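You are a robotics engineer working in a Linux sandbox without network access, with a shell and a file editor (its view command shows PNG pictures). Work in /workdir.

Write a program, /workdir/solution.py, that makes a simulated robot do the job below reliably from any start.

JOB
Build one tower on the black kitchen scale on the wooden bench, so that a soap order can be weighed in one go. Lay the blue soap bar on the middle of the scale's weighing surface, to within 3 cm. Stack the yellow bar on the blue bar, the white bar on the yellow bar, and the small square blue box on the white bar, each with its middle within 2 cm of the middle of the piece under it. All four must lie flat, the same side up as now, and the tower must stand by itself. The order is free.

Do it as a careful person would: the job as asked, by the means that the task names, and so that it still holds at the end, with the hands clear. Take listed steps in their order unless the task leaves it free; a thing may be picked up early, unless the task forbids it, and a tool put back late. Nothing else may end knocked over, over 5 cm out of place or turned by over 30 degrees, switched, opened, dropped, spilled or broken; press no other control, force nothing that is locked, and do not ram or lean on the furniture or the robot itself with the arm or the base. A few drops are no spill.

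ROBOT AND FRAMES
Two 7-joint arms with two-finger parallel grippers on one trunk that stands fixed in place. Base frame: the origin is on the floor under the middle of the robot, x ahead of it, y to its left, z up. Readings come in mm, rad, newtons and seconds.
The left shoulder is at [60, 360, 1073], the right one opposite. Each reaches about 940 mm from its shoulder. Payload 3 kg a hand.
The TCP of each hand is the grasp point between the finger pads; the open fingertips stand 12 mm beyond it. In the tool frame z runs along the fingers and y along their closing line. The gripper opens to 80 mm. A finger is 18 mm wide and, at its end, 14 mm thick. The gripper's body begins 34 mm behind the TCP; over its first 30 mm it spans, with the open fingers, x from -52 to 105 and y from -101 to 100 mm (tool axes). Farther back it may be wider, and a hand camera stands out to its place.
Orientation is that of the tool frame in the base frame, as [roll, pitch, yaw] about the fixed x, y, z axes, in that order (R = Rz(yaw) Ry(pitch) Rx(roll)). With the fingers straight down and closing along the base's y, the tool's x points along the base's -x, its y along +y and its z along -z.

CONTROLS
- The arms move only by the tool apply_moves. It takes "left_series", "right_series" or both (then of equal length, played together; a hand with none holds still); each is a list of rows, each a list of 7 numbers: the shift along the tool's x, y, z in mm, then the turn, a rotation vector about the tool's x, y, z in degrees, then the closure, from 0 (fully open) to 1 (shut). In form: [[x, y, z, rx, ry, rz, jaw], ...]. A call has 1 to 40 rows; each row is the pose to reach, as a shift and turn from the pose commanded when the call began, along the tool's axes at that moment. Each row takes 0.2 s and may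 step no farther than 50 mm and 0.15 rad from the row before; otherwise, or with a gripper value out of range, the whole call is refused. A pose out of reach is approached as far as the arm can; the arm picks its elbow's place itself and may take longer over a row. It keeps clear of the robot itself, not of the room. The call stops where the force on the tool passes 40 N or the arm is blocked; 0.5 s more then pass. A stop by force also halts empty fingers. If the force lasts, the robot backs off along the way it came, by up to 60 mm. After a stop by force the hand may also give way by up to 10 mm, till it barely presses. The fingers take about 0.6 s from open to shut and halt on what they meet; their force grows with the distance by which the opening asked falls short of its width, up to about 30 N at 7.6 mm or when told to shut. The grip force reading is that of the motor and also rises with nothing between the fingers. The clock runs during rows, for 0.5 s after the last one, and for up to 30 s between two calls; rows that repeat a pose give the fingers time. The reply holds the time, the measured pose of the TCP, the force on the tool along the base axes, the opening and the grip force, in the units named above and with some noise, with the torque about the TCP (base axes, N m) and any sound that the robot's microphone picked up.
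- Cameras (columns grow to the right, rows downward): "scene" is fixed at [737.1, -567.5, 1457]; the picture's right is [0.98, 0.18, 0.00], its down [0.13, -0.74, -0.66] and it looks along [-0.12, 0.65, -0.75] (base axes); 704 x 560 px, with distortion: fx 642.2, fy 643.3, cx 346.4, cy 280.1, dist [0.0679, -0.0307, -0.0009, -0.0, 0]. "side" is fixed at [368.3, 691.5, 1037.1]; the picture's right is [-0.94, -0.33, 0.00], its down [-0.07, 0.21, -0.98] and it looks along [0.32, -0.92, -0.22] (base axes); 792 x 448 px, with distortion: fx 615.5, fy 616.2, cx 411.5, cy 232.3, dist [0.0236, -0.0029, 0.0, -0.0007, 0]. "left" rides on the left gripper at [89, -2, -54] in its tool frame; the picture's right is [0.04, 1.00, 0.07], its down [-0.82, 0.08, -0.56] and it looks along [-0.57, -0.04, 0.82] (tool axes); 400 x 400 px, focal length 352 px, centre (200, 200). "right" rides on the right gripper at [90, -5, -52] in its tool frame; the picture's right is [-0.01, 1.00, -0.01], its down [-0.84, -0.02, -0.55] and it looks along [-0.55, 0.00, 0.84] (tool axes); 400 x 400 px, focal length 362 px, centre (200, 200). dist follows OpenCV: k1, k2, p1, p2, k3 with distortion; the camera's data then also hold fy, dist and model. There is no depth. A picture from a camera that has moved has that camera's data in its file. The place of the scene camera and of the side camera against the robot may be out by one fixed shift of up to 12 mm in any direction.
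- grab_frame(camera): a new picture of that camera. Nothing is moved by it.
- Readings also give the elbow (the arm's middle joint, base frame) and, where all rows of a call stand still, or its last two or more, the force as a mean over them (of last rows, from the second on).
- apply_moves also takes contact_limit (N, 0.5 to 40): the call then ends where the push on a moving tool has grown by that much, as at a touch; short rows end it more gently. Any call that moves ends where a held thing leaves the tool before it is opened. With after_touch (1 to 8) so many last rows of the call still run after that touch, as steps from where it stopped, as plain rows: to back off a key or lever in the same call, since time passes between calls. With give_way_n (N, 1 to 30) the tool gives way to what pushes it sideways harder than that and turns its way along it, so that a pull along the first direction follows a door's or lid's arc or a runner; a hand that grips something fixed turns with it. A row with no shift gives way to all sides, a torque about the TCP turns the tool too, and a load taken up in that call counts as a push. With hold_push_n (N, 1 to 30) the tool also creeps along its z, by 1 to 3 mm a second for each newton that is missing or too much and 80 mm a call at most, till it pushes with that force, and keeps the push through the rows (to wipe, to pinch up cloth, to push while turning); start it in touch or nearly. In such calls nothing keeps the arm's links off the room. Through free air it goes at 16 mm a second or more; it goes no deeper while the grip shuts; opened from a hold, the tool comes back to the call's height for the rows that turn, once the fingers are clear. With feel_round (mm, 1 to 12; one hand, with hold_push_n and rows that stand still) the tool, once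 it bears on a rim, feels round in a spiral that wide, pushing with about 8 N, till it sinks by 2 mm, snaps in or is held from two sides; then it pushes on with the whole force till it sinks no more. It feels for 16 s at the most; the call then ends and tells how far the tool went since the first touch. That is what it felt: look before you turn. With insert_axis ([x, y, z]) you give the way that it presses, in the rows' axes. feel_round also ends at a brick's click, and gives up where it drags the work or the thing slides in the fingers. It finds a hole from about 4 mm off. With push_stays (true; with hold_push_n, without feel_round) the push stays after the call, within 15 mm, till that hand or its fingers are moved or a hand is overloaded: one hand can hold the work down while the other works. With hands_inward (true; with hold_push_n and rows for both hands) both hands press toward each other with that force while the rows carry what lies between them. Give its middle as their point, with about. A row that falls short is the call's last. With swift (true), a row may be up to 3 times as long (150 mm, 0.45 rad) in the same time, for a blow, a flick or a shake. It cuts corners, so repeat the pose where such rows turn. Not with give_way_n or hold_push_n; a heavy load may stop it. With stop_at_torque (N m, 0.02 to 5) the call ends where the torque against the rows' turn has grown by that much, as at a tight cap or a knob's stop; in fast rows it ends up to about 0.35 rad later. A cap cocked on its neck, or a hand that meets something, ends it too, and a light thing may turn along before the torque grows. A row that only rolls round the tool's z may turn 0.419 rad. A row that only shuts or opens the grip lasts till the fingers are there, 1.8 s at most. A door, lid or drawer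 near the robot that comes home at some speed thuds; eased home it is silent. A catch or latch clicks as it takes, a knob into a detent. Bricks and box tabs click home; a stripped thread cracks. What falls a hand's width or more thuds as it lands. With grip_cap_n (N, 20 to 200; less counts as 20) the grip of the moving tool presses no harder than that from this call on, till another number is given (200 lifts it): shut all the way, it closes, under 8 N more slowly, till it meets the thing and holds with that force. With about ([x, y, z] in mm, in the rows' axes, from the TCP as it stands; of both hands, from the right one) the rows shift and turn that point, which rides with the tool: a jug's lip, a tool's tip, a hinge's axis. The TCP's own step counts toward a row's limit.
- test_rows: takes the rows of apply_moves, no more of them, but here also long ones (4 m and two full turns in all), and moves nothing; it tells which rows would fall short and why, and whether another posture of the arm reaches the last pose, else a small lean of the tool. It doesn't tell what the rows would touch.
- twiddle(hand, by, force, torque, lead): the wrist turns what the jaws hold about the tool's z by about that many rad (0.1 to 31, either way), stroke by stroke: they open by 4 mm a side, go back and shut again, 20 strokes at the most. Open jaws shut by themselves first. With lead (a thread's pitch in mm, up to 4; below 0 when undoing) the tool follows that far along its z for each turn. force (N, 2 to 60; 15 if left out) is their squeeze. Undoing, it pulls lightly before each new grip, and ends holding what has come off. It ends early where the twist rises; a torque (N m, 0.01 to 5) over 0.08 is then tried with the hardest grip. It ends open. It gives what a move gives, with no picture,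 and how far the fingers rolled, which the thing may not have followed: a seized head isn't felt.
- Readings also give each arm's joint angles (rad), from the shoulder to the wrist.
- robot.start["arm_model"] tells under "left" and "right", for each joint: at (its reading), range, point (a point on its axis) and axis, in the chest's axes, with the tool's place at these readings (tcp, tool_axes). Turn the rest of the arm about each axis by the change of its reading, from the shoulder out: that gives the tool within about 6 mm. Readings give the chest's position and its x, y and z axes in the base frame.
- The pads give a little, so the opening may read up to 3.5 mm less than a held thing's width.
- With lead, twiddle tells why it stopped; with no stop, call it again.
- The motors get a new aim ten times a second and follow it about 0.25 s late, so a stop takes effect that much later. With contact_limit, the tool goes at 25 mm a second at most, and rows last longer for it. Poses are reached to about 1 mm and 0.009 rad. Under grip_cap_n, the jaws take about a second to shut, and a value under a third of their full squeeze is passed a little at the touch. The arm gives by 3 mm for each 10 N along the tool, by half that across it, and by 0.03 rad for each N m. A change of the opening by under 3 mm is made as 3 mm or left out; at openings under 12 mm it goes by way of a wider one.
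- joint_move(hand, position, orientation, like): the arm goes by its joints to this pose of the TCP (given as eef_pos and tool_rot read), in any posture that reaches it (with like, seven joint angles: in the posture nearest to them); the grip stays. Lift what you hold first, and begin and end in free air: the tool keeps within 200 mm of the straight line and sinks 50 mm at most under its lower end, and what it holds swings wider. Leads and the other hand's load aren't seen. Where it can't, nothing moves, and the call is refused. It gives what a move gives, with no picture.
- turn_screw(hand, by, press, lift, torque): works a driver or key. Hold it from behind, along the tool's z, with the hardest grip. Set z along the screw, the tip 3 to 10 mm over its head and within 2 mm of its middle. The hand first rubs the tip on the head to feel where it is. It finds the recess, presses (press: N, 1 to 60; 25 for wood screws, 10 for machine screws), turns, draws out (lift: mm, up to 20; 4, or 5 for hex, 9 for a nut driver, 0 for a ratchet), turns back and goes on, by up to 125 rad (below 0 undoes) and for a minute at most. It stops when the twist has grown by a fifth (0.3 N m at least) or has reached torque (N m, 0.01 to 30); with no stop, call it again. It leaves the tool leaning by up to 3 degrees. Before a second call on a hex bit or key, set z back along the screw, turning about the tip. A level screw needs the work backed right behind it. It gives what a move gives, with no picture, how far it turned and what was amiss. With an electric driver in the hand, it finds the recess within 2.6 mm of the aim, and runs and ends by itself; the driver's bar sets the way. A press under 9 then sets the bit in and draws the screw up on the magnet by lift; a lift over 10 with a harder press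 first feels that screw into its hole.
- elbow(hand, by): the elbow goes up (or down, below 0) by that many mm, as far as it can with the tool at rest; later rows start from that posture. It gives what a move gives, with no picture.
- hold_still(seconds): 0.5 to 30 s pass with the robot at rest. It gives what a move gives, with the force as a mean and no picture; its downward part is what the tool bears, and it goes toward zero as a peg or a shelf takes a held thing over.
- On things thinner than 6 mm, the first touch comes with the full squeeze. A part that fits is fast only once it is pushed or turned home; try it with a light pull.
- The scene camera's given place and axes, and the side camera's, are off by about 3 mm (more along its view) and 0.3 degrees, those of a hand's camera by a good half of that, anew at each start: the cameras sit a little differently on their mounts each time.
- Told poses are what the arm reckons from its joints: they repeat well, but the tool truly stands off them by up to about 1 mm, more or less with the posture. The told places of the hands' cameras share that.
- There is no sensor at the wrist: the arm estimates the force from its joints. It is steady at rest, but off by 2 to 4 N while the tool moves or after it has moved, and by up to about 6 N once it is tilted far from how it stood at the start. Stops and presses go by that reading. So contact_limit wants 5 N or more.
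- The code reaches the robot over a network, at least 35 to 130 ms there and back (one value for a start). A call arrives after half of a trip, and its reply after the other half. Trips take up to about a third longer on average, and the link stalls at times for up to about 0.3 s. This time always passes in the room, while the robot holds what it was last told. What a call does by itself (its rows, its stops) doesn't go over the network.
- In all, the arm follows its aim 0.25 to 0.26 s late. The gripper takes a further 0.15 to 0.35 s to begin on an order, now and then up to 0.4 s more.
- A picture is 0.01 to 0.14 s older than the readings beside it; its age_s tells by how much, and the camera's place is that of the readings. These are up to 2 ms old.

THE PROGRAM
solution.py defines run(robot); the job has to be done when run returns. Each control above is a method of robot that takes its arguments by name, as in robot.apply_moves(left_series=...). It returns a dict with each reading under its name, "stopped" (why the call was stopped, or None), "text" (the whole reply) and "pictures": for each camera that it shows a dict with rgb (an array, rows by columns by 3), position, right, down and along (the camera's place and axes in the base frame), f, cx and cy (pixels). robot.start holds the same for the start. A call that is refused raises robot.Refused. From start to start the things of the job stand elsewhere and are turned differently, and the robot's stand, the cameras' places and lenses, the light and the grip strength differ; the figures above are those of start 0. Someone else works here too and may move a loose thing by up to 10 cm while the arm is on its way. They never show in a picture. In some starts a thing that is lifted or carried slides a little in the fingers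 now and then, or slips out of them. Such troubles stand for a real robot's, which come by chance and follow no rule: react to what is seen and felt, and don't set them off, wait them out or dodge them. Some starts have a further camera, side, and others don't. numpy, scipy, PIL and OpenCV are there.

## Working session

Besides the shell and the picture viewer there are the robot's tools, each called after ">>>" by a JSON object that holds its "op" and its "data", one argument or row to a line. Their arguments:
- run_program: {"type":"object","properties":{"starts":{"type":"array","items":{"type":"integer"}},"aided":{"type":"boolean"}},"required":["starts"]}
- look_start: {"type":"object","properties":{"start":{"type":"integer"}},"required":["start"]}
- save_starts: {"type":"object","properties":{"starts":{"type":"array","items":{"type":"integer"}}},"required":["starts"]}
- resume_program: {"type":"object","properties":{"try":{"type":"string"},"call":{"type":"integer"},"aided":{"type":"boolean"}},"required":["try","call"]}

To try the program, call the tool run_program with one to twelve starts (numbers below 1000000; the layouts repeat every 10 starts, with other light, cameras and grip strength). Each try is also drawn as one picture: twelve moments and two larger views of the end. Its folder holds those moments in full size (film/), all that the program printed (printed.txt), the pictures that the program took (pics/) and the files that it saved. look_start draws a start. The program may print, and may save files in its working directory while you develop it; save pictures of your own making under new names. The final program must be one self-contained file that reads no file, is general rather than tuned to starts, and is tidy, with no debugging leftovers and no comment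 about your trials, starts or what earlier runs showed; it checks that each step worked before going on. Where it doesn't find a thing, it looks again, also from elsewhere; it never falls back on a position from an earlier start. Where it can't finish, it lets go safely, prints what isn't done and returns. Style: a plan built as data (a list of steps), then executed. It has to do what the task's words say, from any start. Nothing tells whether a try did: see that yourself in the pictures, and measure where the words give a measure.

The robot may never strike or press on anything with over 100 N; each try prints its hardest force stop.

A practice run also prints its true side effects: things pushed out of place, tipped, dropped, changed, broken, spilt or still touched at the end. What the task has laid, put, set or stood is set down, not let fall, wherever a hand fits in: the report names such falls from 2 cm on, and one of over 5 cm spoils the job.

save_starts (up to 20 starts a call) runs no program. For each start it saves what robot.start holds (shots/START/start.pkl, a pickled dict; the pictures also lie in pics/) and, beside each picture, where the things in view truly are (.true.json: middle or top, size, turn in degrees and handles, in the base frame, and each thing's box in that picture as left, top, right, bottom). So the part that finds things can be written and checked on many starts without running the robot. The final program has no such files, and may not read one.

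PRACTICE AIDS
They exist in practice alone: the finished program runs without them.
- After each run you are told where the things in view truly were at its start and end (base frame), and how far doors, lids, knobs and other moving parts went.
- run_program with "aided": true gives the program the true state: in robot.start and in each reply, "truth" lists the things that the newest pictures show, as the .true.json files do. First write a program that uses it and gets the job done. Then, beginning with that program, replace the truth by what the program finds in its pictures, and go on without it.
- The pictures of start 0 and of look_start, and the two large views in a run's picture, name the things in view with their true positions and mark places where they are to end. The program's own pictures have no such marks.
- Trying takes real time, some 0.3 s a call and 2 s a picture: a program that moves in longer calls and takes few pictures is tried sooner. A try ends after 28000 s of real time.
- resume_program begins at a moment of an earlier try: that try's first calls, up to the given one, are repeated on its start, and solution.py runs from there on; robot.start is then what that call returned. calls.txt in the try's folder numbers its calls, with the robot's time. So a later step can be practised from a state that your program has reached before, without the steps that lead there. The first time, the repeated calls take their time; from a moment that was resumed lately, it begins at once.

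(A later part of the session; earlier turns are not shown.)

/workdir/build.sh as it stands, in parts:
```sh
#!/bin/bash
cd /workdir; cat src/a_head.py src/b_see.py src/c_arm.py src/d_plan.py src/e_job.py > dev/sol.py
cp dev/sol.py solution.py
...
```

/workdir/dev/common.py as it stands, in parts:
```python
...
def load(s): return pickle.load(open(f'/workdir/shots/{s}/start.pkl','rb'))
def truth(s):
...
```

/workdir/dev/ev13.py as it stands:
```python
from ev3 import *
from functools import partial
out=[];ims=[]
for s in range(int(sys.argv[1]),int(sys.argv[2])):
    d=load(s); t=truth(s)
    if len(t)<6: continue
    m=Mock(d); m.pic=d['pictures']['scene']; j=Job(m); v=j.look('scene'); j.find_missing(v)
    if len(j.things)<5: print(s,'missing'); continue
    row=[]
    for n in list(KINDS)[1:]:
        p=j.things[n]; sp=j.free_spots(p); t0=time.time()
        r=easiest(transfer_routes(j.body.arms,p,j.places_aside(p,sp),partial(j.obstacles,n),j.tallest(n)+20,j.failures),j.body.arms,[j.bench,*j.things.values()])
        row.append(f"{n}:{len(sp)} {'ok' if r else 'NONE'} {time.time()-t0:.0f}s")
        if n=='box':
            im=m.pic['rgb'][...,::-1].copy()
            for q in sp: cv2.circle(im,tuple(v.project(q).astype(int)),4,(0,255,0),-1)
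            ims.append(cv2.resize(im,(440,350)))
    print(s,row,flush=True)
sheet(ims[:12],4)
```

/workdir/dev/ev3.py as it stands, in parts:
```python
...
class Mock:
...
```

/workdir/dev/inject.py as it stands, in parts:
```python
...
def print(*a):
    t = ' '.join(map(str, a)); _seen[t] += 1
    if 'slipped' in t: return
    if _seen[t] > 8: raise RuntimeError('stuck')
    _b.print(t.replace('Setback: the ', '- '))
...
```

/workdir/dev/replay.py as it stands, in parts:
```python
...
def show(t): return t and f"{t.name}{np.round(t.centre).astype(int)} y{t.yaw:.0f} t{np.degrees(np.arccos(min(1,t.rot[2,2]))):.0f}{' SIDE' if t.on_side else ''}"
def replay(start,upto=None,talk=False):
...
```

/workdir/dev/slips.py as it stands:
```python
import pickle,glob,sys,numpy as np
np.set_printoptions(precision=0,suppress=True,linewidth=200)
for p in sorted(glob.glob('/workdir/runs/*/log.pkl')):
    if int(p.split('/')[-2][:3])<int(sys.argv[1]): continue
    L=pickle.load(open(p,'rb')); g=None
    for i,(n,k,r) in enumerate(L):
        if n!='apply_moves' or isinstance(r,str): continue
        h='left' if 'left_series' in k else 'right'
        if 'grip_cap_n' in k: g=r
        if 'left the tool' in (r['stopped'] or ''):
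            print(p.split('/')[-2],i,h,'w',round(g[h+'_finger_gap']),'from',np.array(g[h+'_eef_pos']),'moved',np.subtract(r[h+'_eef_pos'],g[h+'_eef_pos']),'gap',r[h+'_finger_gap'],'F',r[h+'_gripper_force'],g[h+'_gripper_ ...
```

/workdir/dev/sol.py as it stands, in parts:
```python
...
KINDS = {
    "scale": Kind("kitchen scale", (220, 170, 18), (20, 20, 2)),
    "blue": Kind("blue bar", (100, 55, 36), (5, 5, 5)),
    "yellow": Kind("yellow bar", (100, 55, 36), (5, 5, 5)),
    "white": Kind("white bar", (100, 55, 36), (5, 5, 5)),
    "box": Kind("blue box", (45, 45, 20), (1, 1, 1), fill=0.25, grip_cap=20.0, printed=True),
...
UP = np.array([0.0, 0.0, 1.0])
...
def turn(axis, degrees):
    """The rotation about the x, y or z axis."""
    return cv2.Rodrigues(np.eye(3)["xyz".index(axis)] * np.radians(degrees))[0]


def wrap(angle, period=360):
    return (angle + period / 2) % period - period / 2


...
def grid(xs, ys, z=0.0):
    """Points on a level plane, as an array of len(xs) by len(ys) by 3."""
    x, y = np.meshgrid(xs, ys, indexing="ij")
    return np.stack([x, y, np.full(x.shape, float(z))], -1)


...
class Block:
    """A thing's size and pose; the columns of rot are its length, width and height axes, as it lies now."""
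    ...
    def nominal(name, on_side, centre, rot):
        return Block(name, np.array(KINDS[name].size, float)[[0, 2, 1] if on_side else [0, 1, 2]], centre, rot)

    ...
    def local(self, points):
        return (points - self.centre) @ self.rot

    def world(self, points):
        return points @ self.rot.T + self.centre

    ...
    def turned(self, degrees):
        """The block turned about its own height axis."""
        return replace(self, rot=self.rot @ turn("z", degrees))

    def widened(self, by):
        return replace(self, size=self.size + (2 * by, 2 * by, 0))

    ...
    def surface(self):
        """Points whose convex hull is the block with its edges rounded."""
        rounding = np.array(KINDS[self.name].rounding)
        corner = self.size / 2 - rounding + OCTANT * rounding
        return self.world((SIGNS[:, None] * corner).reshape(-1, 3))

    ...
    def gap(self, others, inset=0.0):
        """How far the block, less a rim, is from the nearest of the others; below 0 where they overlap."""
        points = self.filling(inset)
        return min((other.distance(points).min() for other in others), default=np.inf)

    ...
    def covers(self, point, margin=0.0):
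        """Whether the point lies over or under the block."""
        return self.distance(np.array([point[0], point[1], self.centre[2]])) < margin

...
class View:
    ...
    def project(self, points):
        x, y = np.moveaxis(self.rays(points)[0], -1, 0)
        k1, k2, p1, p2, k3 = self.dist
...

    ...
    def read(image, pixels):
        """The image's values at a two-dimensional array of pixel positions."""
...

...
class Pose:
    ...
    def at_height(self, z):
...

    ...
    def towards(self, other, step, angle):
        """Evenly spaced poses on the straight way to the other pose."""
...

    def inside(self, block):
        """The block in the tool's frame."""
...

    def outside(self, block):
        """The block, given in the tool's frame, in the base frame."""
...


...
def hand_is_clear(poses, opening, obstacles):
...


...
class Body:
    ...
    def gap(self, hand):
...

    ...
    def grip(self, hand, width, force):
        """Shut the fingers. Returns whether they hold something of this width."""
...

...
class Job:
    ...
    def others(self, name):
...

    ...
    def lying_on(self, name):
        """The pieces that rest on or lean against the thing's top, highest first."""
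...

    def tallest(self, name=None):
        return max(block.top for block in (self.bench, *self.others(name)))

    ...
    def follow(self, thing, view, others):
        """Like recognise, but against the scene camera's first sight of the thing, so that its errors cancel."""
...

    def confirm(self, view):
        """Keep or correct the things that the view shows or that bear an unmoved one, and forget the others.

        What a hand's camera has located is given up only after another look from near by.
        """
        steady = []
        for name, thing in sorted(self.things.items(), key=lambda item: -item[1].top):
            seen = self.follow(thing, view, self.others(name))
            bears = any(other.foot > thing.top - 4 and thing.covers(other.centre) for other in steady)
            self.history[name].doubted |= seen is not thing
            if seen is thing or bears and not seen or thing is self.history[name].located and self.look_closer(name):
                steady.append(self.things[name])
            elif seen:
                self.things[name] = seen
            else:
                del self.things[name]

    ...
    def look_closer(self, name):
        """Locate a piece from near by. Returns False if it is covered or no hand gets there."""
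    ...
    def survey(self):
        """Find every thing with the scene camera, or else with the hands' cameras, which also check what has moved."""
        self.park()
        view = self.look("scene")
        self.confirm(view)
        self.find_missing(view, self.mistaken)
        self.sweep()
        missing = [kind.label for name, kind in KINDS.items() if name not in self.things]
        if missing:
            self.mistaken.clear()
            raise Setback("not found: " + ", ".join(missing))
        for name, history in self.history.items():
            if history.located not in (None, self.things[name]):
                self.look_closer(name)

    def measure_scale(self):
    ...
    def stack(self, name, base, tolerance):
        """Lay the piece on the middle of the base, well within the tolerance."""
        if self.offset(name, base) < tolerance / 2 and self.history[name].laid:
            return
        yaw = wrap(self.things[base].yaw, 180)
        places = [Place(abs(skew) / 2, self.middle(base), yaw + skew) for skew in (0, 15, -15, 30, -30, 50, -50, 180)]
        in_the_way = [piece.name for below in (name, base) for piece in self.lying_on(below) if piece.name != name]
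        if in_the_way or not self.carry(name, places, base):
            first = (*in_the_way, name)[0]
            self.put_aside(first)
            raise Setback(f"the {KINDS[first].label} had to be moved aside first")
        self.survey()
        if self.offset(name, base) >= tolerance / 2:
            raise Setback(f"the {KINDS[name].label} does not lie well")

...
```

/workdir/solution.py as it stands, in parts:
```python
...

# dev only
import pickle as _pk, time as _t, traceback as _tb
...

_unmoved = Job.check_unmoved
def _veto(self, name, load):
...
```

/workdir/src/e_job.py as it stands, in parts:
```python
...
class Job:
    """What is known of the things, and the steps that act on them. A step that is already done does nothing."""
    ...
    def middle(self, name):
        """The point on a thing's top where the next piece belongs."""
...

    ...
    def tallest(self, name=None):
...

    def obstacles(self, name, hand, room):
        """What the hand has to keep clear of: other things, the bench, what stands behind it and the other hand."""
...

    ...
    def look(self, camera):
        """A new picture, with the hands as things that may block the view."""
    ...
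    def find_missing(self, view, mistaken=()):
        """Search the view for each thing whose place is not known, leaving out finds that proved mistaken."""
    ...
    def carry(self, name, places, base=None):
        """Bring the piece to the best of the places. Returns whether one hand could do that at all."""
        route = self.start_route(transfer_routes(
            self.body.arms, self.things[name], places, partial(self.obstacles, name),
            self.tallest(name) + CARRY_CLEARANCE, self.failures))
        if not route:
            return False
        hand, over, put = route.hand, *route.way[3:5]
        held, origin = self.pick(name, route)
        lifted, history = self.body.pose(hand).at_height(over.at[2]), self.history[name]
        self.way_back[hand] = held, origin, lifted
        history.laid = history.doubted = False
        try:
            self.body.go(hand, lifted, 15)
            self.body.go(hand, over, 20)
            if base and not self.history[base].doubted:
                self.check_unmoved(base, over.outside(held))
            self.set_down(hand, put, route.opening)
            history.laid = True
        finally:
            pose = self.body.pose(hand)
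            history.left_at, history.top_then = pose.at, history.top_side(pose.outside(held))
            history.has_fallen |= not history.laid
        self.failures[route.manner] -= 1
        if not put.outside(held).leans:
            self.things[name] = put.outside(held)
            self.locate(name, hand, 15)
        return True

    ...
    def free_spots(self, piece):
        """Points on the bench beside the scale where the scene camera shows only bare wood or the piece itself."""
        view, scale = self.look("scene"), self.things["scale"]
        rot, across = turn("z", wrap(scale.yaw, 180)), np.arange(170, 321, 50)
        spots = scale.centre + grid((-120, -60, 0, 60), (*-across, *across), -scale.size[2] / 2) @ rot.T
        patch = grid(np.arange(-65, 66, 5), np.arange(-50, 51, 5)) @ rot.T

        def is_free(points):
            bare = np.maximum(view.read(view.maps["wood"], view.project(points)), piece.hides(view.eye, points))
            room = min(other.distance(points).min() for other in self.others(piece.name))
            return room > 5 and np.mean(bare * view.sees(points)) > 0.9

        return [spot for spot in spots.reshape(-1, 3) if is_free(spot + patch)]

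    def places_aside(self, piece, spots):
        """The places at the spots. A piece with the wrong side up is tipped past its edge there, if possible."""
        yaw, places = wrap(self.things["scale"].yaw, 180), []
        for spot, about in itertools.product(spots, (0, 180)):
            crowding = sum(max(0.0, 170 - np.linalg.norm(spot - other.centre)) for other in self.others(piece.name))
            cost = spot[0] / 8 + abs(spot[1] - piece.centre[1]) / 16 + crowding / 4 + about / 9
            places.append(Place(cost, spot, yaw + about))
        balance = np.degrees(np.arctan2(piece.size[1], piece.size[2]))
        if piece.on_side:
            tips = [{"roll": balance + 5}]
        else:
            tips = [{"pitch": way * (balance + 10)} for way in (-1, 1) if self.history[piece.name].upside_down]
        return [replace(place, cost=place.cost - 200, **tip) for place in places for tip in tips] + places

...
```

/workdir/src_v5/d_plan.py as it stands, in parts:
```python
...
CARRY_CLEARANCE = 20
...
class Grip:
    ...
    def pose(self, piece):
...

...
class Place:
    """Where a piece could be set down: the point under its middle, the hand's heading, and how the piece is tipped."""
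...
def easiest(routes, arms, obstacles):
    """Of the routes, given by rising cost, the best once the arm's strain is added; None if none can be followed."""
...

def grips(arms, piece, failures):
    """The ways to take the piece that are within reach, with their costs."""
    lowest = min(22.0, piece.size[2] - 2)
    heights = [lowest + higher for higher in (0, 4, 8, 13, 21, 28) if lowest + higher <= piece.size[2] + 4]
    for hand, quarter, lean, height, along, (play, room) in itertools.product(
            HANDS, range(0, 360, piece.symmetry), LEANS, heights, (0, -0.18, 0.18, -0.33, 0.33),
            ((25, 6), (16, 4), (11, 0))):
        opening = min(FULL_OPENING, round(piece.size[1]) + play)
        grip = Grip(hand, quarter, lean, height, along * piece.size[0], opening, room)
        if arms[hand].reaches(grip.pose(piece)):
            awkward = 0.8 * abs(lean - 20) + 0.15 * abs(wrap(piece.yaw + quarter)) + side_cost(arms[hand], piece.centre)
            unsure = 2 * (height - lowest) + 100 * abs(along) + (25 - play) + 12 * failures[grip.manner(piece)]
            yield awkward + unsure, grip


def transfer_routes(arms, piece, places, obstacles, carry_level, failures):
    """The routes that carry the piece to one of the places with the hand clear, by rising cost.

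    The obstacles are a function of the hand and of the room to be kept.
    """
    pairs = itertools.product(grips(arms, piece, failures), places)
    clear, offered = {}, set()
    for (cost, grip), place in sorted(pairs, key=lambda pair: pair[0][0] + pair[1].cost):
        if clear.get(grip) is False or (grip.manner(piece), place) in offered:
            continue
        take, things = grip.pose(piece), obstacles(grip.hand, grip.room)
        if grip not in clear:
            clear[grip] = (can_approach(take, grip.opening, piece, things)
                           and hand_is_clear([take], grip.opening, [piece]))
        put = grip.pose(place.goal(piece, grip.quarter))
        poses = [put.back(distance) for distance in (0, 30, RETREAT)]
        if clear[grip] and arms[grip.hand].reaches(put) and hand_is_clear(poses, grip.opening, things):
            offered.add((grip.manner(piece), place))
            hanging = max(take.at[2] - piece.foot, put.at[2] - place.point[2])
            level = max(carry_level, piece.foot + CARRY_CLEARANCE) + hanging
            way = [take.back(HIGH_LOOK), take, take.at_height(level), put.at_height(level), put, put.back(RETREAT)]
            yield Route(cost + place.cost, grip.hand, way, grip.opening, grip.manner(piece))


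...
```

```bash
cd /workdir/dev && python3 slips.py 7; for s in 7102 7115 7108 7124; do python3 - $s <<'E'
import sys,pickle,glob,numpy as np
L=pickle.load(open(sorted(glob.glob(f'/workdir/runs/*_start{sys.argv[1]}/log.pkl'))[-1],'rb'))
print(sys.argv[1],[(i,round(r[h+'_finger_gap'],1),round(r[h+'_gripper_force'])) for i,(n,k,r) in enumerate(L) if 'grip_cap_n' in k for h in ['left' if 'left_series' in k else 'right']])
E
done; grep -c slipped ../runs/0{17,20,21,23}_*/printed.txt | grep -v ":0"
```

```text
008_start103 70 right w 55 from [ 862. -149.  772.] moved [ 1. -0. 83.] gap 28.3 F 0.1 35.3
008_start104 27 right w 55 from [ 707. -333.  775.] moved [ 49. 107.  56.] gap 0.0 F 0.0 25.6
008_start104 41 right w 55 from [ 738. -270.  787.] moved [ 0. -0. 57.] gap 36.8 F 0.0 25.9
008_start104 79 right w 55 from [658.  39. 774.] moved [ 52. -69.  74.] gap 0.0 F 20.1 26.0
008_start104 93 right w 55 from [691.  -4. 787.] moved [-0. -0. 61.] gap 15.2 F 0.0 26.1
008_start105 91 left w 44 from [666. 236. 768.] moved [  0.  -1. 130.] gap 22.6 F 0.1 18.3
008_start107 52 left w 55 from [619. 151. 776.] moved [ 74. -89.  75.] gap 0.0 F 17.4 42.7
008_start107 88 right w 55 from [ 825. -216.  777.] moved [ 1.  0. 66.] gap 0.0 F 33.3 42.8
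008_start107 102 right w 55 from [ 824. -217.  777.] moved [ 1.  0. 77.] gap 26.0 F 0.0 43.2
008_start107 121 right w 55 from [ 827. -216.  777.] moved [-0.  1. 81.] gap 43.6 F 0.1 43.5
008_start112 26 right w 55 from [ 604. -227.  766.] moved [-0. -0. 56.] gap 39.5 F 0.1 35.5
008_start112 85 right w 55 from [ 871. -221.  766.] moved [ 0.  0. 84.] gap 0.0 F 0.1 34.9
013_start115 70 right w 55 from [ 851. -241.  771.] moved [ -0.  -0. 106.] gap 45.1 F 0.0 39.9
013_start115 85 right w 55 from [ 852. -240.  772.] moved [ 0.  1. 56.] gap 26.2 F 0.1 39.9
013_start118 70 right w 55 from [ 871. -163.  763.] moved [ -1.   0. 111.] gap 42.2 F 0.1 26.8
014_start1 26 right w 55 from [ 637. -212.  781.] moved [ 0.  0. 56.] gap 45.0 F 0.1 42.1
014_start1 108 left w 55 from [680. 145. 781.] moved [  57. -108.   73.] gap 45.0 F 0.0 42.1
015_start1 124 left w 55 from [728.   9. 799.] moved [-1. -1. 56.] gap 28.4 F 0.1 42.0
015_start1 236 right w 55 from [ 641. -225.  781.] moved [52. 64. 74.] gap 0.0 F 32.8 42.0
015_start6 107 right w 36 from [708. -17. 797.] moved [-0. -0. 60.] gap 0.0 F 29.6 37.5
015_start6 208 right w 55 from [762. -92. 821.] moved [-76. -88.  20.] gap 0.0 F 0.0 38.3
015_start9 116 right w 55 from [ 639. -193.  777.] moved [-0.  0. 74.] gap 44.9 F 0.1 35.2
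015_start9 221 right w 55 from [ 696. -136.  791.] moved [ 0. -1. 93.] gap 0.0 F 0.2 34.8
015_start9 236 right w 55 from [ 697. -157.  790.] moved [ 0.  1. 70.] gap 0.0 F 21.9 35.0
015_start9 273 left w 44 from [560. 277. 774.] moved [ 40. -59. 144.] gap 28.1 F 0.1 19.5
016_start2 97 right w 55 from [ 641. -274.  765.] moved [ 1. -0. 75.] gap 0.0 F 0.0 26.1
016_start2 196 left w 44 from [605. 192. 761.] moved [ -0.   0. 100.] gap 30.0 F 0.1 17.7
016_start8 87 right w 55 from [ 885. -150.  763.] moved [  0.  -1. 112.] gap 0.0 F 20.4 26.2
016_start8 144 left w 55 from [760.  22. 782.] moved [-0. -1. 90.] gap 45.1 F 0.0 25.6
017_start202 49 left w 55 from [711. 121. 766.] moved [ 23. -72.  74.] gap 0.0 F 0.1 30.5
017_start202 64 left w 55 from [729.  80. 765.] moved [ 0. -0. 72.] gap 0.0 F 0.0 30.2
017_start206 48 left w 55 from [601.  84. 766.] moved [ 1.  0. 56.] gap 19.1 F 0.1 40.7
017_start206 63 left w 55 from [601.  82. 765.] moved [ 0.  0. 62.] gap 42.6 F 0.0 40.2
017_start206 122 left w 44 from [585. 194. 762.] moved [  65. -105.  145.] gap 31.6 F 0.0 16.9
017_start208 27 right w 55 from [ 768. -196.  765.] moved [ 17. 135.  56.] gap 0.0 F 5.0 25.4
017_start208 64 left w 55 from [646. 193. 764.] moved [ 72. -85.  74.] gap 0.0 F 0.1 25.8
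017_start208 132 left w 44 from [577. 289. 761.] moved [ 122. -153.  146.] gap 30.2 F 0.1 17.3
017_start208 147 left w 44 from [680. 158. 761.] moved [ 0.  1. 67.] gap 37.4 F 0.1 16.9
018_start1 28 right w 55 from [ 636. -212.  780.] moved [-0.  1. 50.] gap 45.0 F 0.1 42.3
018_start1 282 left w 20 from [657. 138. 789.] moved [ 1. 71. 30.] gap 11.5 F 0.3 17.1
018_start1 333 left w 44 from [655. 158. 776.] moved [ 45. -73. 146.] gap 39.2 F 0.1 19.5
018_start2 297 left w 44 from [731. -14. 778.] moved [ 0. -0. 62.] gap 26.9 F 0.2 17.8
018_start8 39 right w 55 from [ 724. -240.  763.] moved [-0. -0. 56.] gap 0.0 F 0.1 26.0
018_start8 107 left w 55 from [644. 194. 764.] moved [ 0. -0. 74.] gap 33.3 F 0.1 26.3
018_start8 198 right w 55 from [ 885. -150.  764.] moved [ 0.  1. 55.] gap 0.0 F 19.8 25.9
018_start8 309 left w 44 from [764. 193. 760.] moved [-35.  -0. 155.] gap 37.1 F 0.1 17.1
022_start14562 29 right w 55 from [ 602. -228.  764.] moved [ 0. -1. 54.] gap 24.4 F 0.0 21.2
022_start14562 50 right w 55 from [ 601. -227.  765.] moved [77. 70. 56.] gap 45.0 F 0.0 20.5
022_start703118 52 left w 55 from [643. 192. 763.] moved [ 69. -81.  74.] gap 0.0 F 25.0 32.7
022_start703118 123 right w 55 from [ 887. -153.  764.] moved [ 0. -0. 90.] gap 2.9 F 0.0 32.4
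022_start703118 144 right w 55 from [ 887. -155.  763.] moved [-25.  45. 110.] gap 0.0 F 0.2 31.7
022_start703118 164 right w 55 from [ 879. -144.  763.] moved [ 0.  0. 74.] gap 0.0 F 18.9 32.2
026_start7102 92 left w 55 from [710. 121. 765.] moved [ 1.  0. 57.] gap 0.0 F 0.1 40.9
026_start7102 207 right w 36 from [ 847. -118.  804.] moved [-0.  1. 53.] gap 0.0 F 31.5 41.1
026_start7102 252 right w 55 from [ 641. -240.  766.] moved [ 0.  0. 73.] gap 41.4 F 0.0 40.9
026_start7102 430 left w 44 from [772. -67. 887.] moved [-134.  216.  -58.] gap 35.4 F 0.0 17.5
026_start7102 458 left w 44 from [607. 147. 761.] moved [ 21.  38. 155.] gap 20.0 F 0.1 17.5
026_start7108 285 left w 20 from [638. 182. 772.] moved [  2.   1. 147.] gap 13.7 F 0.1 17.5
026_start7115 161 right w 36 from [ 826. -194.  793.] moved [-134.  -53.  113.] gap 0.0 F 25.9 33.6
026_start7115 179 right w 55 from [ 723. -330.  771.] moved [ 1. -0. 92.] gap 4.9 F 0.1 34.3
026_start7115 275 left w 44 from [660. 122. 768.] moved [  3.  67. 154.] gap 21.1 F 0.2 19.6
7102 [(28, 55.0, 41), (70, 55.0, 41), (91, 55.0, 41), (111, 55.0, 42), (133, 54.8, 41), (155, 55.0, 41), (184, 54.8, 41), (206, 36.1, 41), (225, 36.1, 41), (251, 55.0, 41), (271, 55.0, 41), (293, 55.0, 41), (315, 43.6, 19), (356, 43.8, 20), (379, 43.8, 20), (402, 44.0, 20), (426, 44.2, 18), (456, 44.2, 18)]
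7115 [(43, 55.1, 34), (70, 55.1, 34), (91, 55.1, 34), (113, 64.3, 34), (135, 55.1, 34), (159, 35.9, 34), (178, 55.1, 34), (198, 55.1, 34), (220, 43.7, 19), (248, 43.7, 19), (273, 44.0, 20)]
7108 [(28, 55.0, 29), (55, 55.0, 29), (76, 55.0, 29), (98, 55.0, 29), (120, 55.0, 29), (142, 55.0, 29), (185, 54.7, 28), (207, 43.7, 18), (230, 43.9, 16), (254, 43.7, 17), (283, 19.7, 18), (305, 43.7, 17), (335, 19.7, 18), (363, 43.7, 18), (403, 43.7, 17)]
7124 [(28, 55.0, 20), (55, 55.0, 20), (76, 55.0, 20), (98, 55.1, 20), (120, 55.1, 20), (186, 55.0, 20), (208, 43.6, 20), (230, 43.7, 20), (253, 43.9, 20), (282, 19.6, 20), (310, 43.6, 20), (382, 43.6, 20), (411, 19.6, 20), (439, 43.7, 20)]
../runs/017_start202/printed.txt:2
../runs/017_start206/printed.txt:3
../runs/017_start208/printed.txt:4
../runs/020_start387/printed.txt:1
../runs/021_start14562/printed.txt:1
../runs/021_start68005/printed.txt:1
../runs/021_start90412/printed.txt:1
../runs/021_start999999/printed.txt:1
../runs/023_start123450/printed.txt:1
../runs/023_start411/printed.txt:2
../runs/023_start640016/printed.txt:1
```

```bash
cd /workdir && python3 - <<'E'
p='src/d_plan.py'; s=open(p).read()
s=s.replace('''def grips(arms, piece, failures):''','''def can_cross(start, end, held, obstacles):
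    """Whether the hand and the piece that it holds stay clear on the straight way between the poses."""
    poses = [start, *start.towards(end, 30, 15)]
    return (hand_is_clear(poses, round(held.size[1]), obstacles)
            and all(pose.outside(held).gap(obstacles) > 0 for pose in poses))


def grips(arms, piece, failures):''')
s=s.replace('''            level = max(carry_level, piece.foot + CARRY_CLEARANCE) + hanging
''','''            level, low = max(tallest, piece.foot) + hanging, max(take.at[2], put.at[2]) + CARRY_CLEARANCE
            if low < level and can_cross(take.at_height(low), put.at_height(low), take.inside(piece),
                                         obstacles(grip.hand, CARRY_CLEARANCE)):
                level = low
            level += CARRY_CLEARANCE
''')
s=s.replace("def transfer_routes(arms, piece, places, obstacles, carry_level, failures):","def transfer_routes(arms, piece, places, obstacles, tallest, failures):")
s=s.replace('''    The obstacles are a function of the hand and of the room to be kept.
''','''    The piece passes above the tallest thing, unless a lower way is free. The obstacles are a function of the hand
    and of the room to be kept.
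''')
open(p,'w').write(s)
p='src/e_job.py'; s=open(p).read()
s=s.replace('''            self.body.arms, self.things[name], places, partial(self.obstacles, name),
            self.tallest(name) + CARRY_CLEARANCE, self.failures))''','''            self.body.arms, self.things[name], places, partial(self.obstacles, name),
            self.tallest(name), self.failures))''')
s=s.replace("grid((-120, -60, 0, 60), (*-across","grid((-80, -35, 10, 55), (*-across")
s=s.replace('''        yaw, places = wrap(self.things["scale"].yaw, 180), []
''','''        scale, places = self.things["scale"], []
''')
s=s.replace('''            cost = spot[0] / 8 + abs(spot[1] - piece.centre[1]) / 16 + crowding / 4 + about / 9
            places.append(Place(cost, spot, yaw + about))
''','''            detour = abs(spot[1] - piece.centre[1]) + 2 * abs(spot[1] - scale.centre[1])
            cost = spot[0] / 8 + detour / 16 + crowding / 4 + about / 9
            places.append(Place(cost, spot, wrap(scale.yaw, 180) + about))
''')
open(p,'w').write(s)
E
./build.sh dev; cd dev; sed -i 's/j.tallest(n)+20/j.tallest(n)/' ev13.py; cat > ev14.py <<'E'
from ev3 import *
from functools import partial
def plan(j,n):
    p=j.things[n]; sp=j.free_spots(p); t0=time.time()
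    r=easiest(transfer_routes(j.body.arms,p,j.places_aside(p,sp),partial(j.obstacles,n),j.tallest(n),j.failures),j.body.arms,[j.bench,*j.things.values()])
    if not r: return None,'NONE'
    g=r.way[4].outside(r.way[1].inside(p))
    return g,f"{len(sp)} {r.hand[0]} to{np.round(j.things['scale'].local(g.centre)[:2]).astype(int)} tilt{np.degrees(np.arccos(min(1,g.rot[2,2]))):.0f} up{r.way[2].at[2]-r.way[1].at[2]:.0f} {time.time()-t0:.0f}s"
for s in range(10,30):
    d=load(s); t=truth(s)
    m=Mock(d); m.pic=d['pictures']['scene']; j=Job(m); v=j.look('scene'); j.find_missing(v)
    if len(j.things)<5: print(s,'missing'); continue
    # as if the bars had left the bench
    for n in ('blue','yellow','white','box'):
        cv2.fillConvexPoly(v.maps['wood'],cv2.convexHull(v.project(j.things[n].widened(3).surface()).astype(np.int32)),1.0)
    v.blockers=[]; j.look=lambda c:v
    sc=j.things['scale']
    for n,b in (('blue','scale'),('yellow','blue'),('white','yellow')): j.things[n]=Block.nominal(n,False,j.middle(b)+18*UP,sc.rot)
    rng=np.random.default_rng(s)
    j.things['box']=Block.nominal('box',False,sc.world(np.array([rng.uniform(-80,20),rng.uniform(130,200),1])),turn('z',rng.uniform(0,90))); j.history['box'].upside_down=True
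    g,a=plan(j,'box'); b=''
    if g:
        ax=np.cross(UP,g.rot[:,2]); yaw=np.degrees(np.arctan2(ax[1],ax[0]))
        p=Block.nominal('box',True,np.array([*g.centre[:2],j.bench.top+22.5]),turn('z',yaw))
        if p.rot[:,1]@(-g.rot[:,2])<0: p=p.turned(180)
        j.things['box']=p; j.history['box'].upside_down=False
        g,b=plan(j,'box')
    print(s,a,'|',b,flush=True)
E
timeout 560 python3 ev14.py
```

```text
1432 solution.py
10 26 l to[-80 170] tilt76 up154 4s | 26 l to[-80 170] tilt29 up41 1s
11 24 l to[-80 170] tilt76 up48 5s | 24 l to[-80 170] tilt29 up41 1s
12 23 l to[-80 170] tilt76 up48 6s | 23 l to[-80 170] tilt29 up41 1s
13 22 l to[-80 170] tilt76 up48 5s | 22 l to[-80 170] tilt29 up41 1s
14 24 r to[-80 170] tilt76 up48 2s | 24 l to[-80 170] tilt29 up41 1s
15 26 l to[-80 170] tilt76 up48 3s | 26 l to[-80 170] tilt29 up41 1s
16 23 r to[ -80 -170] tilt76 up154 5s | 23 r to[ -80 -220] tilt29 up41 1s
17 26 l to[-80 170] tilt76 up48 3s | 26 l to[-80 170] tilt29 up41 1s
18 20 l to[-80 170] tilt76 up48 2s | 20 l to[-80 220] tilt29 up41 2s
19 28 l to[-80 170] tilt76 up48 3s | 28 l to[-80 220] tilt29 up41 2s
20 28 l to[-80 170] tilt76 up48 4s | 28 l to[-80 170] tilt29 up41 1s
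21 29 l to[-80 170] tilt76 up48 4s | 29 l to[-80 170] tilt29 up41 1s
22 29 l to[-80 170] tilt76 up48 4s | 29 l to[-80 170] tilt29 up41 1s
23 31 l to[-80 170] tilt76 up48 3s | 31 l to[-80 170] tilt29 up41 1s
24 20 l to[-80 170] tilt76 up48 4s | 20 l to[-80 170] tilt29 up41 1s
25 29 l to[-80 170] tilt76 up48 2s | 29 l to[-80 170] tilt29 up41 1s
26 22 l to[-80 170] tilt76 up48 6s | 22 l to[-80 170] tilt29 up41 1s
27 25 l to[-80 170] tilt76 up48 4s | 23 l to[-80 170] tilt29 up41 1s
28 28 l to[-80 170] tilt76 up48 4s | 28 l to[-80 170] tilt29 up41 1s
29 21 l to[-80 220] tilt76 up154 3s | 21 l to[-80 220] tilt29 up41 1s
```

```bash
cd /workdir/dev && mkdir -p old && python3 - <<'E'
s=open('/workdir/runs/026_start7102/solution.py').read()
s=s[:s.index('# dev only')]+s[s.index('_unmoved = Job.check_unmoved'):]
open('old/sol.py','w').write(s)
E
cp replay.py ev3.py common.py old/; cd old; for s in 7102 7108 7124; do echo == $s; python3 replay.py 026_start$s 2>&1 | grep -E "box|end" | tail -n +3| cut -c1-210; done
```

```text
== 7102
242   find box box[602 191 753] y26 t0 0.7
323   find box box[699  45 765] y10 t28 0.85
326 locate box[699  45 765] y10 t28 -> box[699  46 758] y13 t10 [(777, -68, 779, 0), (775, -69, 815, 0), (774, -68, 851, 0), (700, 45, 753, 0)]
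Setback: the blue box is not where it was expected.
333 locate box[699  46 758] y13 t10 -> box[698  47 762] y13 t27 [(777, -68, 779, 0), (775, -69, 815, 0), (774, -68, 851, 0), (700, 45, 753, 0)]
Setback: the blue box is not where it was expected.
343   find box box[699  44 753] y12 t0 0.82
343 locate box[700  44 763] y13 t27 -> box[699  44 753] y12 t0 [(777, -68, 779, 0), (775, -69, 815, 0), (774, -68, 851, 0), (700, 45, 753, 0)]
Setback: the blue box is not where it was expected.
364   find box box[699  89 766] y23 t0 SIDE 0.71
367   find box box[695  85 753] y26 t0 0.94
367 locate box[699  89 766] y23 t0 SIDE -> box[695  85 753] y26 t0 [(777, -68, 779, 0), (775, -69, 815, 0), (774, -69, 851, 0), (696, 85, 753, 0)]
Setback: the blue box is not where it was expected.
387   find box box[755   1 784] y-5 t0 SIDE 0.78
390   find box box[756  -9 771] y-4 t0 0.79
390 locate box[755   1 784] y-5 t0 SIDE -> box[756  -9 771] y-4 t0 [(777, -68, 779, 0), (775, -69, 815, 0), (774, -69, 851, 0), (757, -9, 771, 180)]
Setback: the blue box is not where it was expected.
Setback: the blue box does not lie well.
435   find box box[610 148 766] y-179 t0 SIDE 0.7
438   find box box[607 148 753] y2 t0 0.94
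438 locate box[610 148 766] y-179 t0 SIDE -> box[607 148 753] y2 t0 [(777, -68, 779, 0), (775, -69, 815, 0), (774, -69, 851, 0), (608, 148, 753, 180)]
Setback: the blue box is not where it was expected.
463   find box None 0.0
466   find box None 0.0
471   find box box[ 764 -109  823] y-3 t8 SIDE 0.41
476   find box None 0.0
476 locate box[ 764 -109  823] y-3 t8 SIDE -> None [(777, -68, 779, 0), (775, -69, 815, 0), (774, -69, 851, 0), (-60, 425, 3, 0)]
Setback: the blue box is not where it was expected.
479   find box None 0.0
482   find box None 0.0
487   find box None 0.0
492   find box box[703   0 784] y97 t0 SIDE 0.52
497   find box None 0.0
497 locate box[703   0 784] y97 t0 SIDE -> None [(777, -68, 779, 0), (775, -69, 815, 0), (774, -69, 851, 0), (-60, 425, 3, 0)]
Setback: the blue box is not where it was expected.
500   find box None 0.0
503   find box None 0.0
508   find box None 0.0
513   find box box[703   1 784] y97 t0 SIDE 0.54
518   find box None 0.0
518 locate box[703   1 784] y97 t0 SIDE -> None [(777, -68, 779, 0), (775, -69, 815, 0), (774, -69, 851, 0), (-60, 425, 3, 0)]
Setback: the blue box is not where it was expected.
end 518 
== 7108
215   find box box[705 128 764] y34 t0 SIDE 0.86
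218   find box box[710 137 752] y34 t0 0.9
218 locate box[705 128 764] y34 t0 SIDE -> box[710 137 752] y34 t0 [(789, 20, 777, 0), (786, 35, 813, 0), (785, 34, 849, 0), (710, 139, 751, 0)]
Setback: the blue box is not where it was expected.
239   find box box[750 155 752] y-35 t0 0.69
267   find box box[633 179 764] y94 t0 SIDE 0.9
Setback: the blue box had the wrong side up.
290   find box box[674 129 752] y-21 t0 0.97
319   find box box[634 178 764] y95 t0 SIDE 0.9
Setback: the blue box had the wrong side up.
348   find box box[637 203 752] y6 t0 0.98
Setback: the blue box had the wrong side up.
372   find box box[745  14 878] y98 t0 0.54
375   find box box[735  93 770] y7 t0 0.9
375 locate box[745  14 878] y98 t0 -> box[735  93 770] y7 t0 [(789, 20, 777, 0), (786, 34, 813, 0), (785, 34, 849, 0), (736, 94, 769, 0)]
Setback: the blue box is not where it was expected.
384   find box None 0.0
384 locate box[737  93 770] y7 t0 -> None [(789, 20, 777, 0), (786, 34, 813, 0), (785, 34, 849, 0), (736, 94, 769, 0)]
Setback: the blue box is not where it was expected.
388   find box box[745  14 878] y98 t0 0.57
391   find box box[734  93 770] y7 t0 0.9
391 locate box[745  14 878] y98 t0 -> box[734  93 770] y7 t0 [(789, 20, 777, 0), (786, 34, 813, 0), (785, 34, 849, 0), (736, 94, 769, 0)]
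Setback: the blue box is not where it was expected.
The blue box lies 1 mm from its place on the white bar.
box[785  35 878] y99 t0 [44.56 44.37 20.  ]
== 7124
205   find box box[605 123 763] y-7 t0 0.78
216   find box box[745 -70 781] y-6 t0 0.84
238   find box box[764 -79 781] y4 t0 0.7
250   find box box[763 -80 781] y7 t0 0.66
266   find box box[667  40 775] y84 t0 SIDE 0.77
Setback: the blue box had the wrong side up.
295   find box box[673  70 763] y-2 t0 0.77
Setback: the blue box had the wrong side up.
318   find box box[761 -33 769] y-5 t13 0.85
321 locate box[761 -33 769] y-5 t13 -> box[757 -27 772] y-13 t20 [(798, -137, 788, 0), (798, -137, 824, 0), (798, -138, 860, 0), (759, -27, 771, 154)]
Setback: the blue box is not where it was expected.
329   find box box[760 -27 778] y-11 t17 SIDE 0.63
329 locate box[757 -27 772] y-13 t20 -> box[760 -27 778] y-11 t17 SIDE [(798, -137, 788, 0), (798, -137, 824, 0), (798, -138, 860, 0), (759, -27, 771, 154)]
Setback: the blue box is not where it was expected.
336   find box box[757 -27 772] y-11 t26 0.73
336 locate box[760 -27 778] y-11 t17 SIDE -> box[757 -27 772] y-11 t26 [(798, -137, 788, 0), (798, -137, 824, 0), (798, -138, 860, 0), (759, -27, 771, 154)]
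Setback: the blue box is not where it was expected.
345   find box box[815 -12 763] y3 t0 0.77
345 locate box[759 -30 771] y-12 t21 -> box[815 -12 763] y3 t0 [(798, -137, 788, 0), (798, -137, 824, 0), (798, -138, 860, 0), (815, -10, 762, 180)]
Setback: the blue box is not where it was expected.
366   find box box[804  -3 763] y5 t0 0.87
Setback: the blue box had the wrong side up.
395   find box box[668  41 775] y86 t0 SIDE 0.74
Setback: the blue box had the wrong side up.
424   find box box[674  64 763] y-4 t0 0.9
Setback: the blue box had the wrong side up.
The blue box lies 1 mm from its place on the white bar.
box[ 796 -137  889] y-7 t0 [44.81 44.31 20.  ]
```

```bash
cd /workdir/dev/old && cat > b.py <<'E'
from replay import *
last=None
for u in (60,64,66,68,70,84,85,86,87,88,89,90,91,92,94,96,98,104,106,108,110,112,114):
    import io,contextlib
    with contextlib.redirect_stdout(io.StringIO()): j,r=replay('026_start7108',u)
    T=r.L[u][2].get('truth',[]); T=T['things'] if isinstance(T,dict) else T
    print(u,r.L[u][0],r.L[u][1].get('camera',''),show(j.things.get('blue')),j.things.get('blue') is j.history['blue'].located,show(j.things.get('yellow')),[(*map(int,t['centre']),int(t['yaw'])) for t in T if 'soap' in t['name']][:2])
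E
timeout 570 python3 b.py
```

```text
60 apply_moves  None False yellow[640 190 760] y2 t0 [(790, 20, 777, -177), (644, 193, 759, -177)]
64 grab_frame right blue[789  20 778] y3 t0 True yellow[640 190 760] y2 t0 [(790, 20, 777, -177), (644, 193, 759, -177)]
66 joint_move  blue[789  20 778] y3 t0 True yellow[640 190 760] y2 t0 [(790, 20, 777, -177), (644, 193, 759, -177)]
68 joint_move  blue[789  20 778] y3 t0 True yellow[640 190 760] y2 t0 [(790, 20, 777, -177), (644, 193, 759, -177)]
70 apply_moves  blue[789  20 778] y3 t0 True yellow[640 190 760] y2 t0 [(790, 20, 777, -177), (644, 193, 759, -177)]
84 grab_frame scene blue[789  20 778] y3 t0 True yellow[747  71 778] y3 t0 [(790, 18, 777, -176), (751, 74, 777, -176)]
85 joint_move  blue[789  20 778] y3 t0 True yellow[747  71 778] y3 t0 [(790, 18, 777, -176), (751, 74, 777, -176)]
86 apply_moves  blue[789  20 778] y3 t0 True yellow[747  71 778] y3 t0 [(790, 18, 777, -176), (751, 74, 777, -176)]
87 grab_frame left blue[789  20 778] y3 t0 True yellow[750  73 778] y5 t0 [(790, 18, 777, -176), (751, 74, 777, -176)]
88 apply_moves  blue[789  20 778] y3 t0 True yellow[750  73 778] y5 t0 [(790, 18, 777, -176), (751, 74, 777, -176)]
89 joint_move  blue[789  20 778] y3 t0 True yellow[750  73 778] y5 t0 [(790, 18, 777, -176), (751, 74, 777, -176)]
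90 joint_move  blue[789  20 778] y3 t0 True yellow[750  73 778] y5 t0 [(790, 18, 777, -176), (751, 74, 777, -176)]
91 apply_moves  blue[789  20 778] y3 t0 True yellow[750  73 778] y5 t0 [(790, 18, 777, -176), (751, 74, 777, -176)]
92 apply_moves  blue[789  20 778] y3 t0 True yellow[750  73 778] y5 t0 [(790, 18, 777, -176), (751, 74, 777, -176)]
94 apply_moves  blue[789  20 778] y3 t0 True yellow[750  73 778] y5 t0 [(790, 18, 777, -176), (751, 74, 777, -176)]
96 apply_moves  blue[789  20 778] y3 t0 True None [(790, 18, 777, -176), (751, 74, 777, -176)]
98 apply_moves  blue[789  20 778] y3 t0 True None [(790, 18, 777, -176), (751, 74, 777, -175)]
104 apply_moves  blue[789  20 778] y3 t0 True None [(790, 18, 777, -175), (790, 19, 813, -177)]
106 apply_moves  blue[789  20 778] y3 t0 True None [(790, 18, 777, -175), (791, 19, 813, -177)]
108 grab_frame left blue[789  20 778] y3 t0 True yellow[790  19 814] y3 t0 [(790, 18, 777, -175), (791, 19, 813, -177)]
110 joint_move  blue[789  20 778] y3 t0 True yellow[790  19 814] y3 t0 [(790, 18, 777, -175), (791, 19, 813, -177)]
112 joint_move  blue[789  20 778] y3 t0 True yellow[790  19 814] y3 t0 [(790, 18, 777, -175), (791, 19, 813, -177)]
114 apply_moves  blue[789  20 778] y3 t0 True yellow[790  19 814] y3 t0 [(790, 18, 777, -175), (791, 19, 813, -177)]
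```

```bash
cd /workdir/dev/old && cat > b.py <<'E'
from replay import *
import replay as R
J=[]; init=sol.Job.__init__
def grab(self,robot): init(self,robot); J.append(self)
sol.Job.__init__=grab
look=sol.Job.look; last=[None]
def lk(self,c):
    r=self.robot; T=r.L[r.i][2].get('truth',[]); T=T['things'] if isinstance(T,dict) else T
    s=str(([show(self.things.get(n)) for n in ('blue','yellow','white')],[(*map(int,t['centre']),int(t['yaw']),int(t['tilt'])) for t in T if 'soap' in t['name']]))
    if s!=last[0] and r.i>108: print(r.i,c,s); last[0]=s
    return look(self,c)
sol.Job.look=lk
replay('026_start7108',330)
E
timeout 570 python3 b.py | cut -c1-260
```

```text
Setback: the veto.
Setback: the piece slipped out of the fingers.
110 scene (['blue[789  20 778] y3 t0', 'yellow[790  19 814] y3 t0', 'white[ 881 -151  760] y33 t0'], [(790, 18, 777, -175, 0), (791, 19, 813, -177, 0), (886, -151, 759, -147, 0)])
116 right (['blue[789  20 778] y3 t0', 'yellow[790  19 814] y3 t0', 'white[ 885 -151  760] y33 t0'], [(790, 18, 777, -175, 0), (791, 19, 813, -177, 0), (886, -151, 759, -147, 0)])
Setback: the piece slipped out of the fingers.
127 scene (['blue[789  20 778] y3 t0', 'yellow[790  19 814] y3 t0', None], [(789, 20, 777, -173, 0), (790, 21, 813, -174, 0), (821, -36, 777, -171, 0)])
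130 right (['blue[786  34 778] y9 t0', 'yellow[790  19 814] y3 t0', 'white[817 -38 778] y10 t0'], [(789, 20, 777, -173, 0), (790, 21, 813, -174, 0), (821, -36, 777, -171, 0)])
136 right (['blue[786  34 778] y9 t0', 'yellow[790  19 814] y3 t0', 'white[820 -36 778] y9 t0'], [(789, 20, 777, -173, 0), (790, 21, 813, -174, 0), (821, -36, 777, -171, 0)])
138 right (['blue[786  34 778] y9 t0', 'yellow[789  21 814] y6 t0', 'white[820 -36 778] y9 t0'], [(789, 20, 777, -173, 0), (790, 21, 813, -174, 0), (821, -36, 777, -171, 0)])
150 right (['blue[786  34 778] y9 t0', 'yellow[786  34 814] y9 t0', 'white[820 -36 778] y9 t0'], [(789, 20, 777, -173, 0), (786, 34, 813, -171, 0), (821, -36, 777, -171, 0)])
169 scene (['blue[786  34 778] y9 t0', 'yellow[786  34 814] y9 t0', None], [(789, 20, 777, -173, 0), (786, 34, 813, -171, 0), (835, -96, 759, -178, 0)])
172 right (['blue[786  34 778] y9 t0', 'yellow[786  34 814] y9 t0', 'white[831 -97 760] y2 t0'], [(789, 20, 777, -173, 0), (786, 34, 813, -171, 0), (835, -96, 759, -178, 0)])
Setback: the white bar had to be moved aside first.
175 scene (['blue[786  34 778] y9 t0', 'yellow[786  34 814] y9 t0', 'white[834 -96 760] y3 t0'], [(789, 20, 777, -173, 0), (786, 34, 813, -171, 0), (835, -96, 759, -178, 0)])
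187 scene (['blue[786  34 778] y9 t0', 'yellow[786  34 814] y9 t0', None], [(789, 20, 777, -173, 0), (786, 34, 813, -171, 0), (786, 34, 866, -171, 0)])
194 right (['blue[786  34 778] y9 t0', 'yellow[786  34 814] y9 t0', 'white[786  34 850] y9 t0'], [(789, 20, 777, -173, 0), (786, 34, 813, -171, 0), (785, 34, 849, -171, 0)])
197 scene (['blue[786  34 778] y9 t0', 'yellow[786  34 814] y9 t0', 'white[785  34 850] y9 t0'], [(789, 20, 777, -173, 0), (786, 34, 813, -171, 0), (785, 34, 849, -171, 0)])
Setback: the piece slipped out of the fingers.
214 scene (['blue[786  34 778] y9 t0', 'yellow[786  34 814] y9 t0', 'white[785  34 850] y9 t0'], [(789, 20, 777, -173, 0), (786, 35, 813, -171, 0), (785, 34, 849, -171, 0)])
Setback: the blue box is not where it was expected.
Setback: the piece slipped out of the fingers.
238 scene (['blue[786  34 778] y9 t0', 'yellow[786  34 814] y9 t0', 'white[785  34 850] y9 t0'], [])
266 scene (['blue[786  34 778] y9 t0', 'yellow[786  34 814] y9 t0', 'white[785  34 850] y9 t0'], [(789, 20, 777, -173, 0), (786, 34, 813, -171, 0), (785, 34, 849, -171, 0)])
Setback: the blue box had the wrong side up.
Setback: the piece slipped out of the fingers.
Setback: the blue box had the wrong side up.
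end 330 
```

```bash
cd /workdir && python3 - <<'E'
p='src/e_job.py'; s=open(p).read()
old=s[s.index('    def confirm(self, view):'):s.index('                steady.append(')]
new='''    def confirm(self, view):
        """Keep or correct the things that the view shows, and forget the others.

        What a hand's camera has located is given up only after another look from near by. What bears an unmoved
        thing is kept unless it clearly shows elsewhere; that is not clear while a missing piece could hide it.
        """
        steady, all_known = [], len(self.things) == len(KINDS)
        for name, thing in sorted(self.things.items(), key=lambda item: -item[1].top):
            seen, history = self.follow(thing, view, self.others(name)), self.history[name]
            bears = any(other.foot > thing.top - 4 and thing.covers(other.centre) for other in steady)
            clearly = seen and all_known and not history.doubted
            history.doubted |= seen is not thing
            if seen is thing or bears and not clearly or thing is history.located and self.look_closer(name):
'''
s=s.replace(old,new)
s=s.replace('''    def tallest(self, name=None):''','''    def seems_moved(self, name):
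        """Whether the thing's place has been changed since a hand's camera located it."""
        return self.history[name].located not in (None, self.things[name])

    def tallest(self, name=None):''')
s=s.replace('''        for name, history in self.history.items():
            if history.located not in (None, self.things[name]):
                self.look_closer(name)
''','''        for name in filter(self.seems_moved, KINDS):
            self.look_closer(name)
''')
s=s.replace('''        in_the_way = [piece.name for below in (name, base) for piece in self.lying_on(below) if piece.name != name]
''','''        in_the_way = [piece.name for below in (name, base) for piece in self.lying_on(below)
                      if piece.name != name or self.seems_moved(base)]
''')
open(p,'w').write(s)
E
./build.sh inject; awk 'length>120' dev/sol.py; python3 -m pyflakes dev/sol.py 2>&1 | head
```

```text
1496 solution.py
python3.13: No module named pyflakes
```

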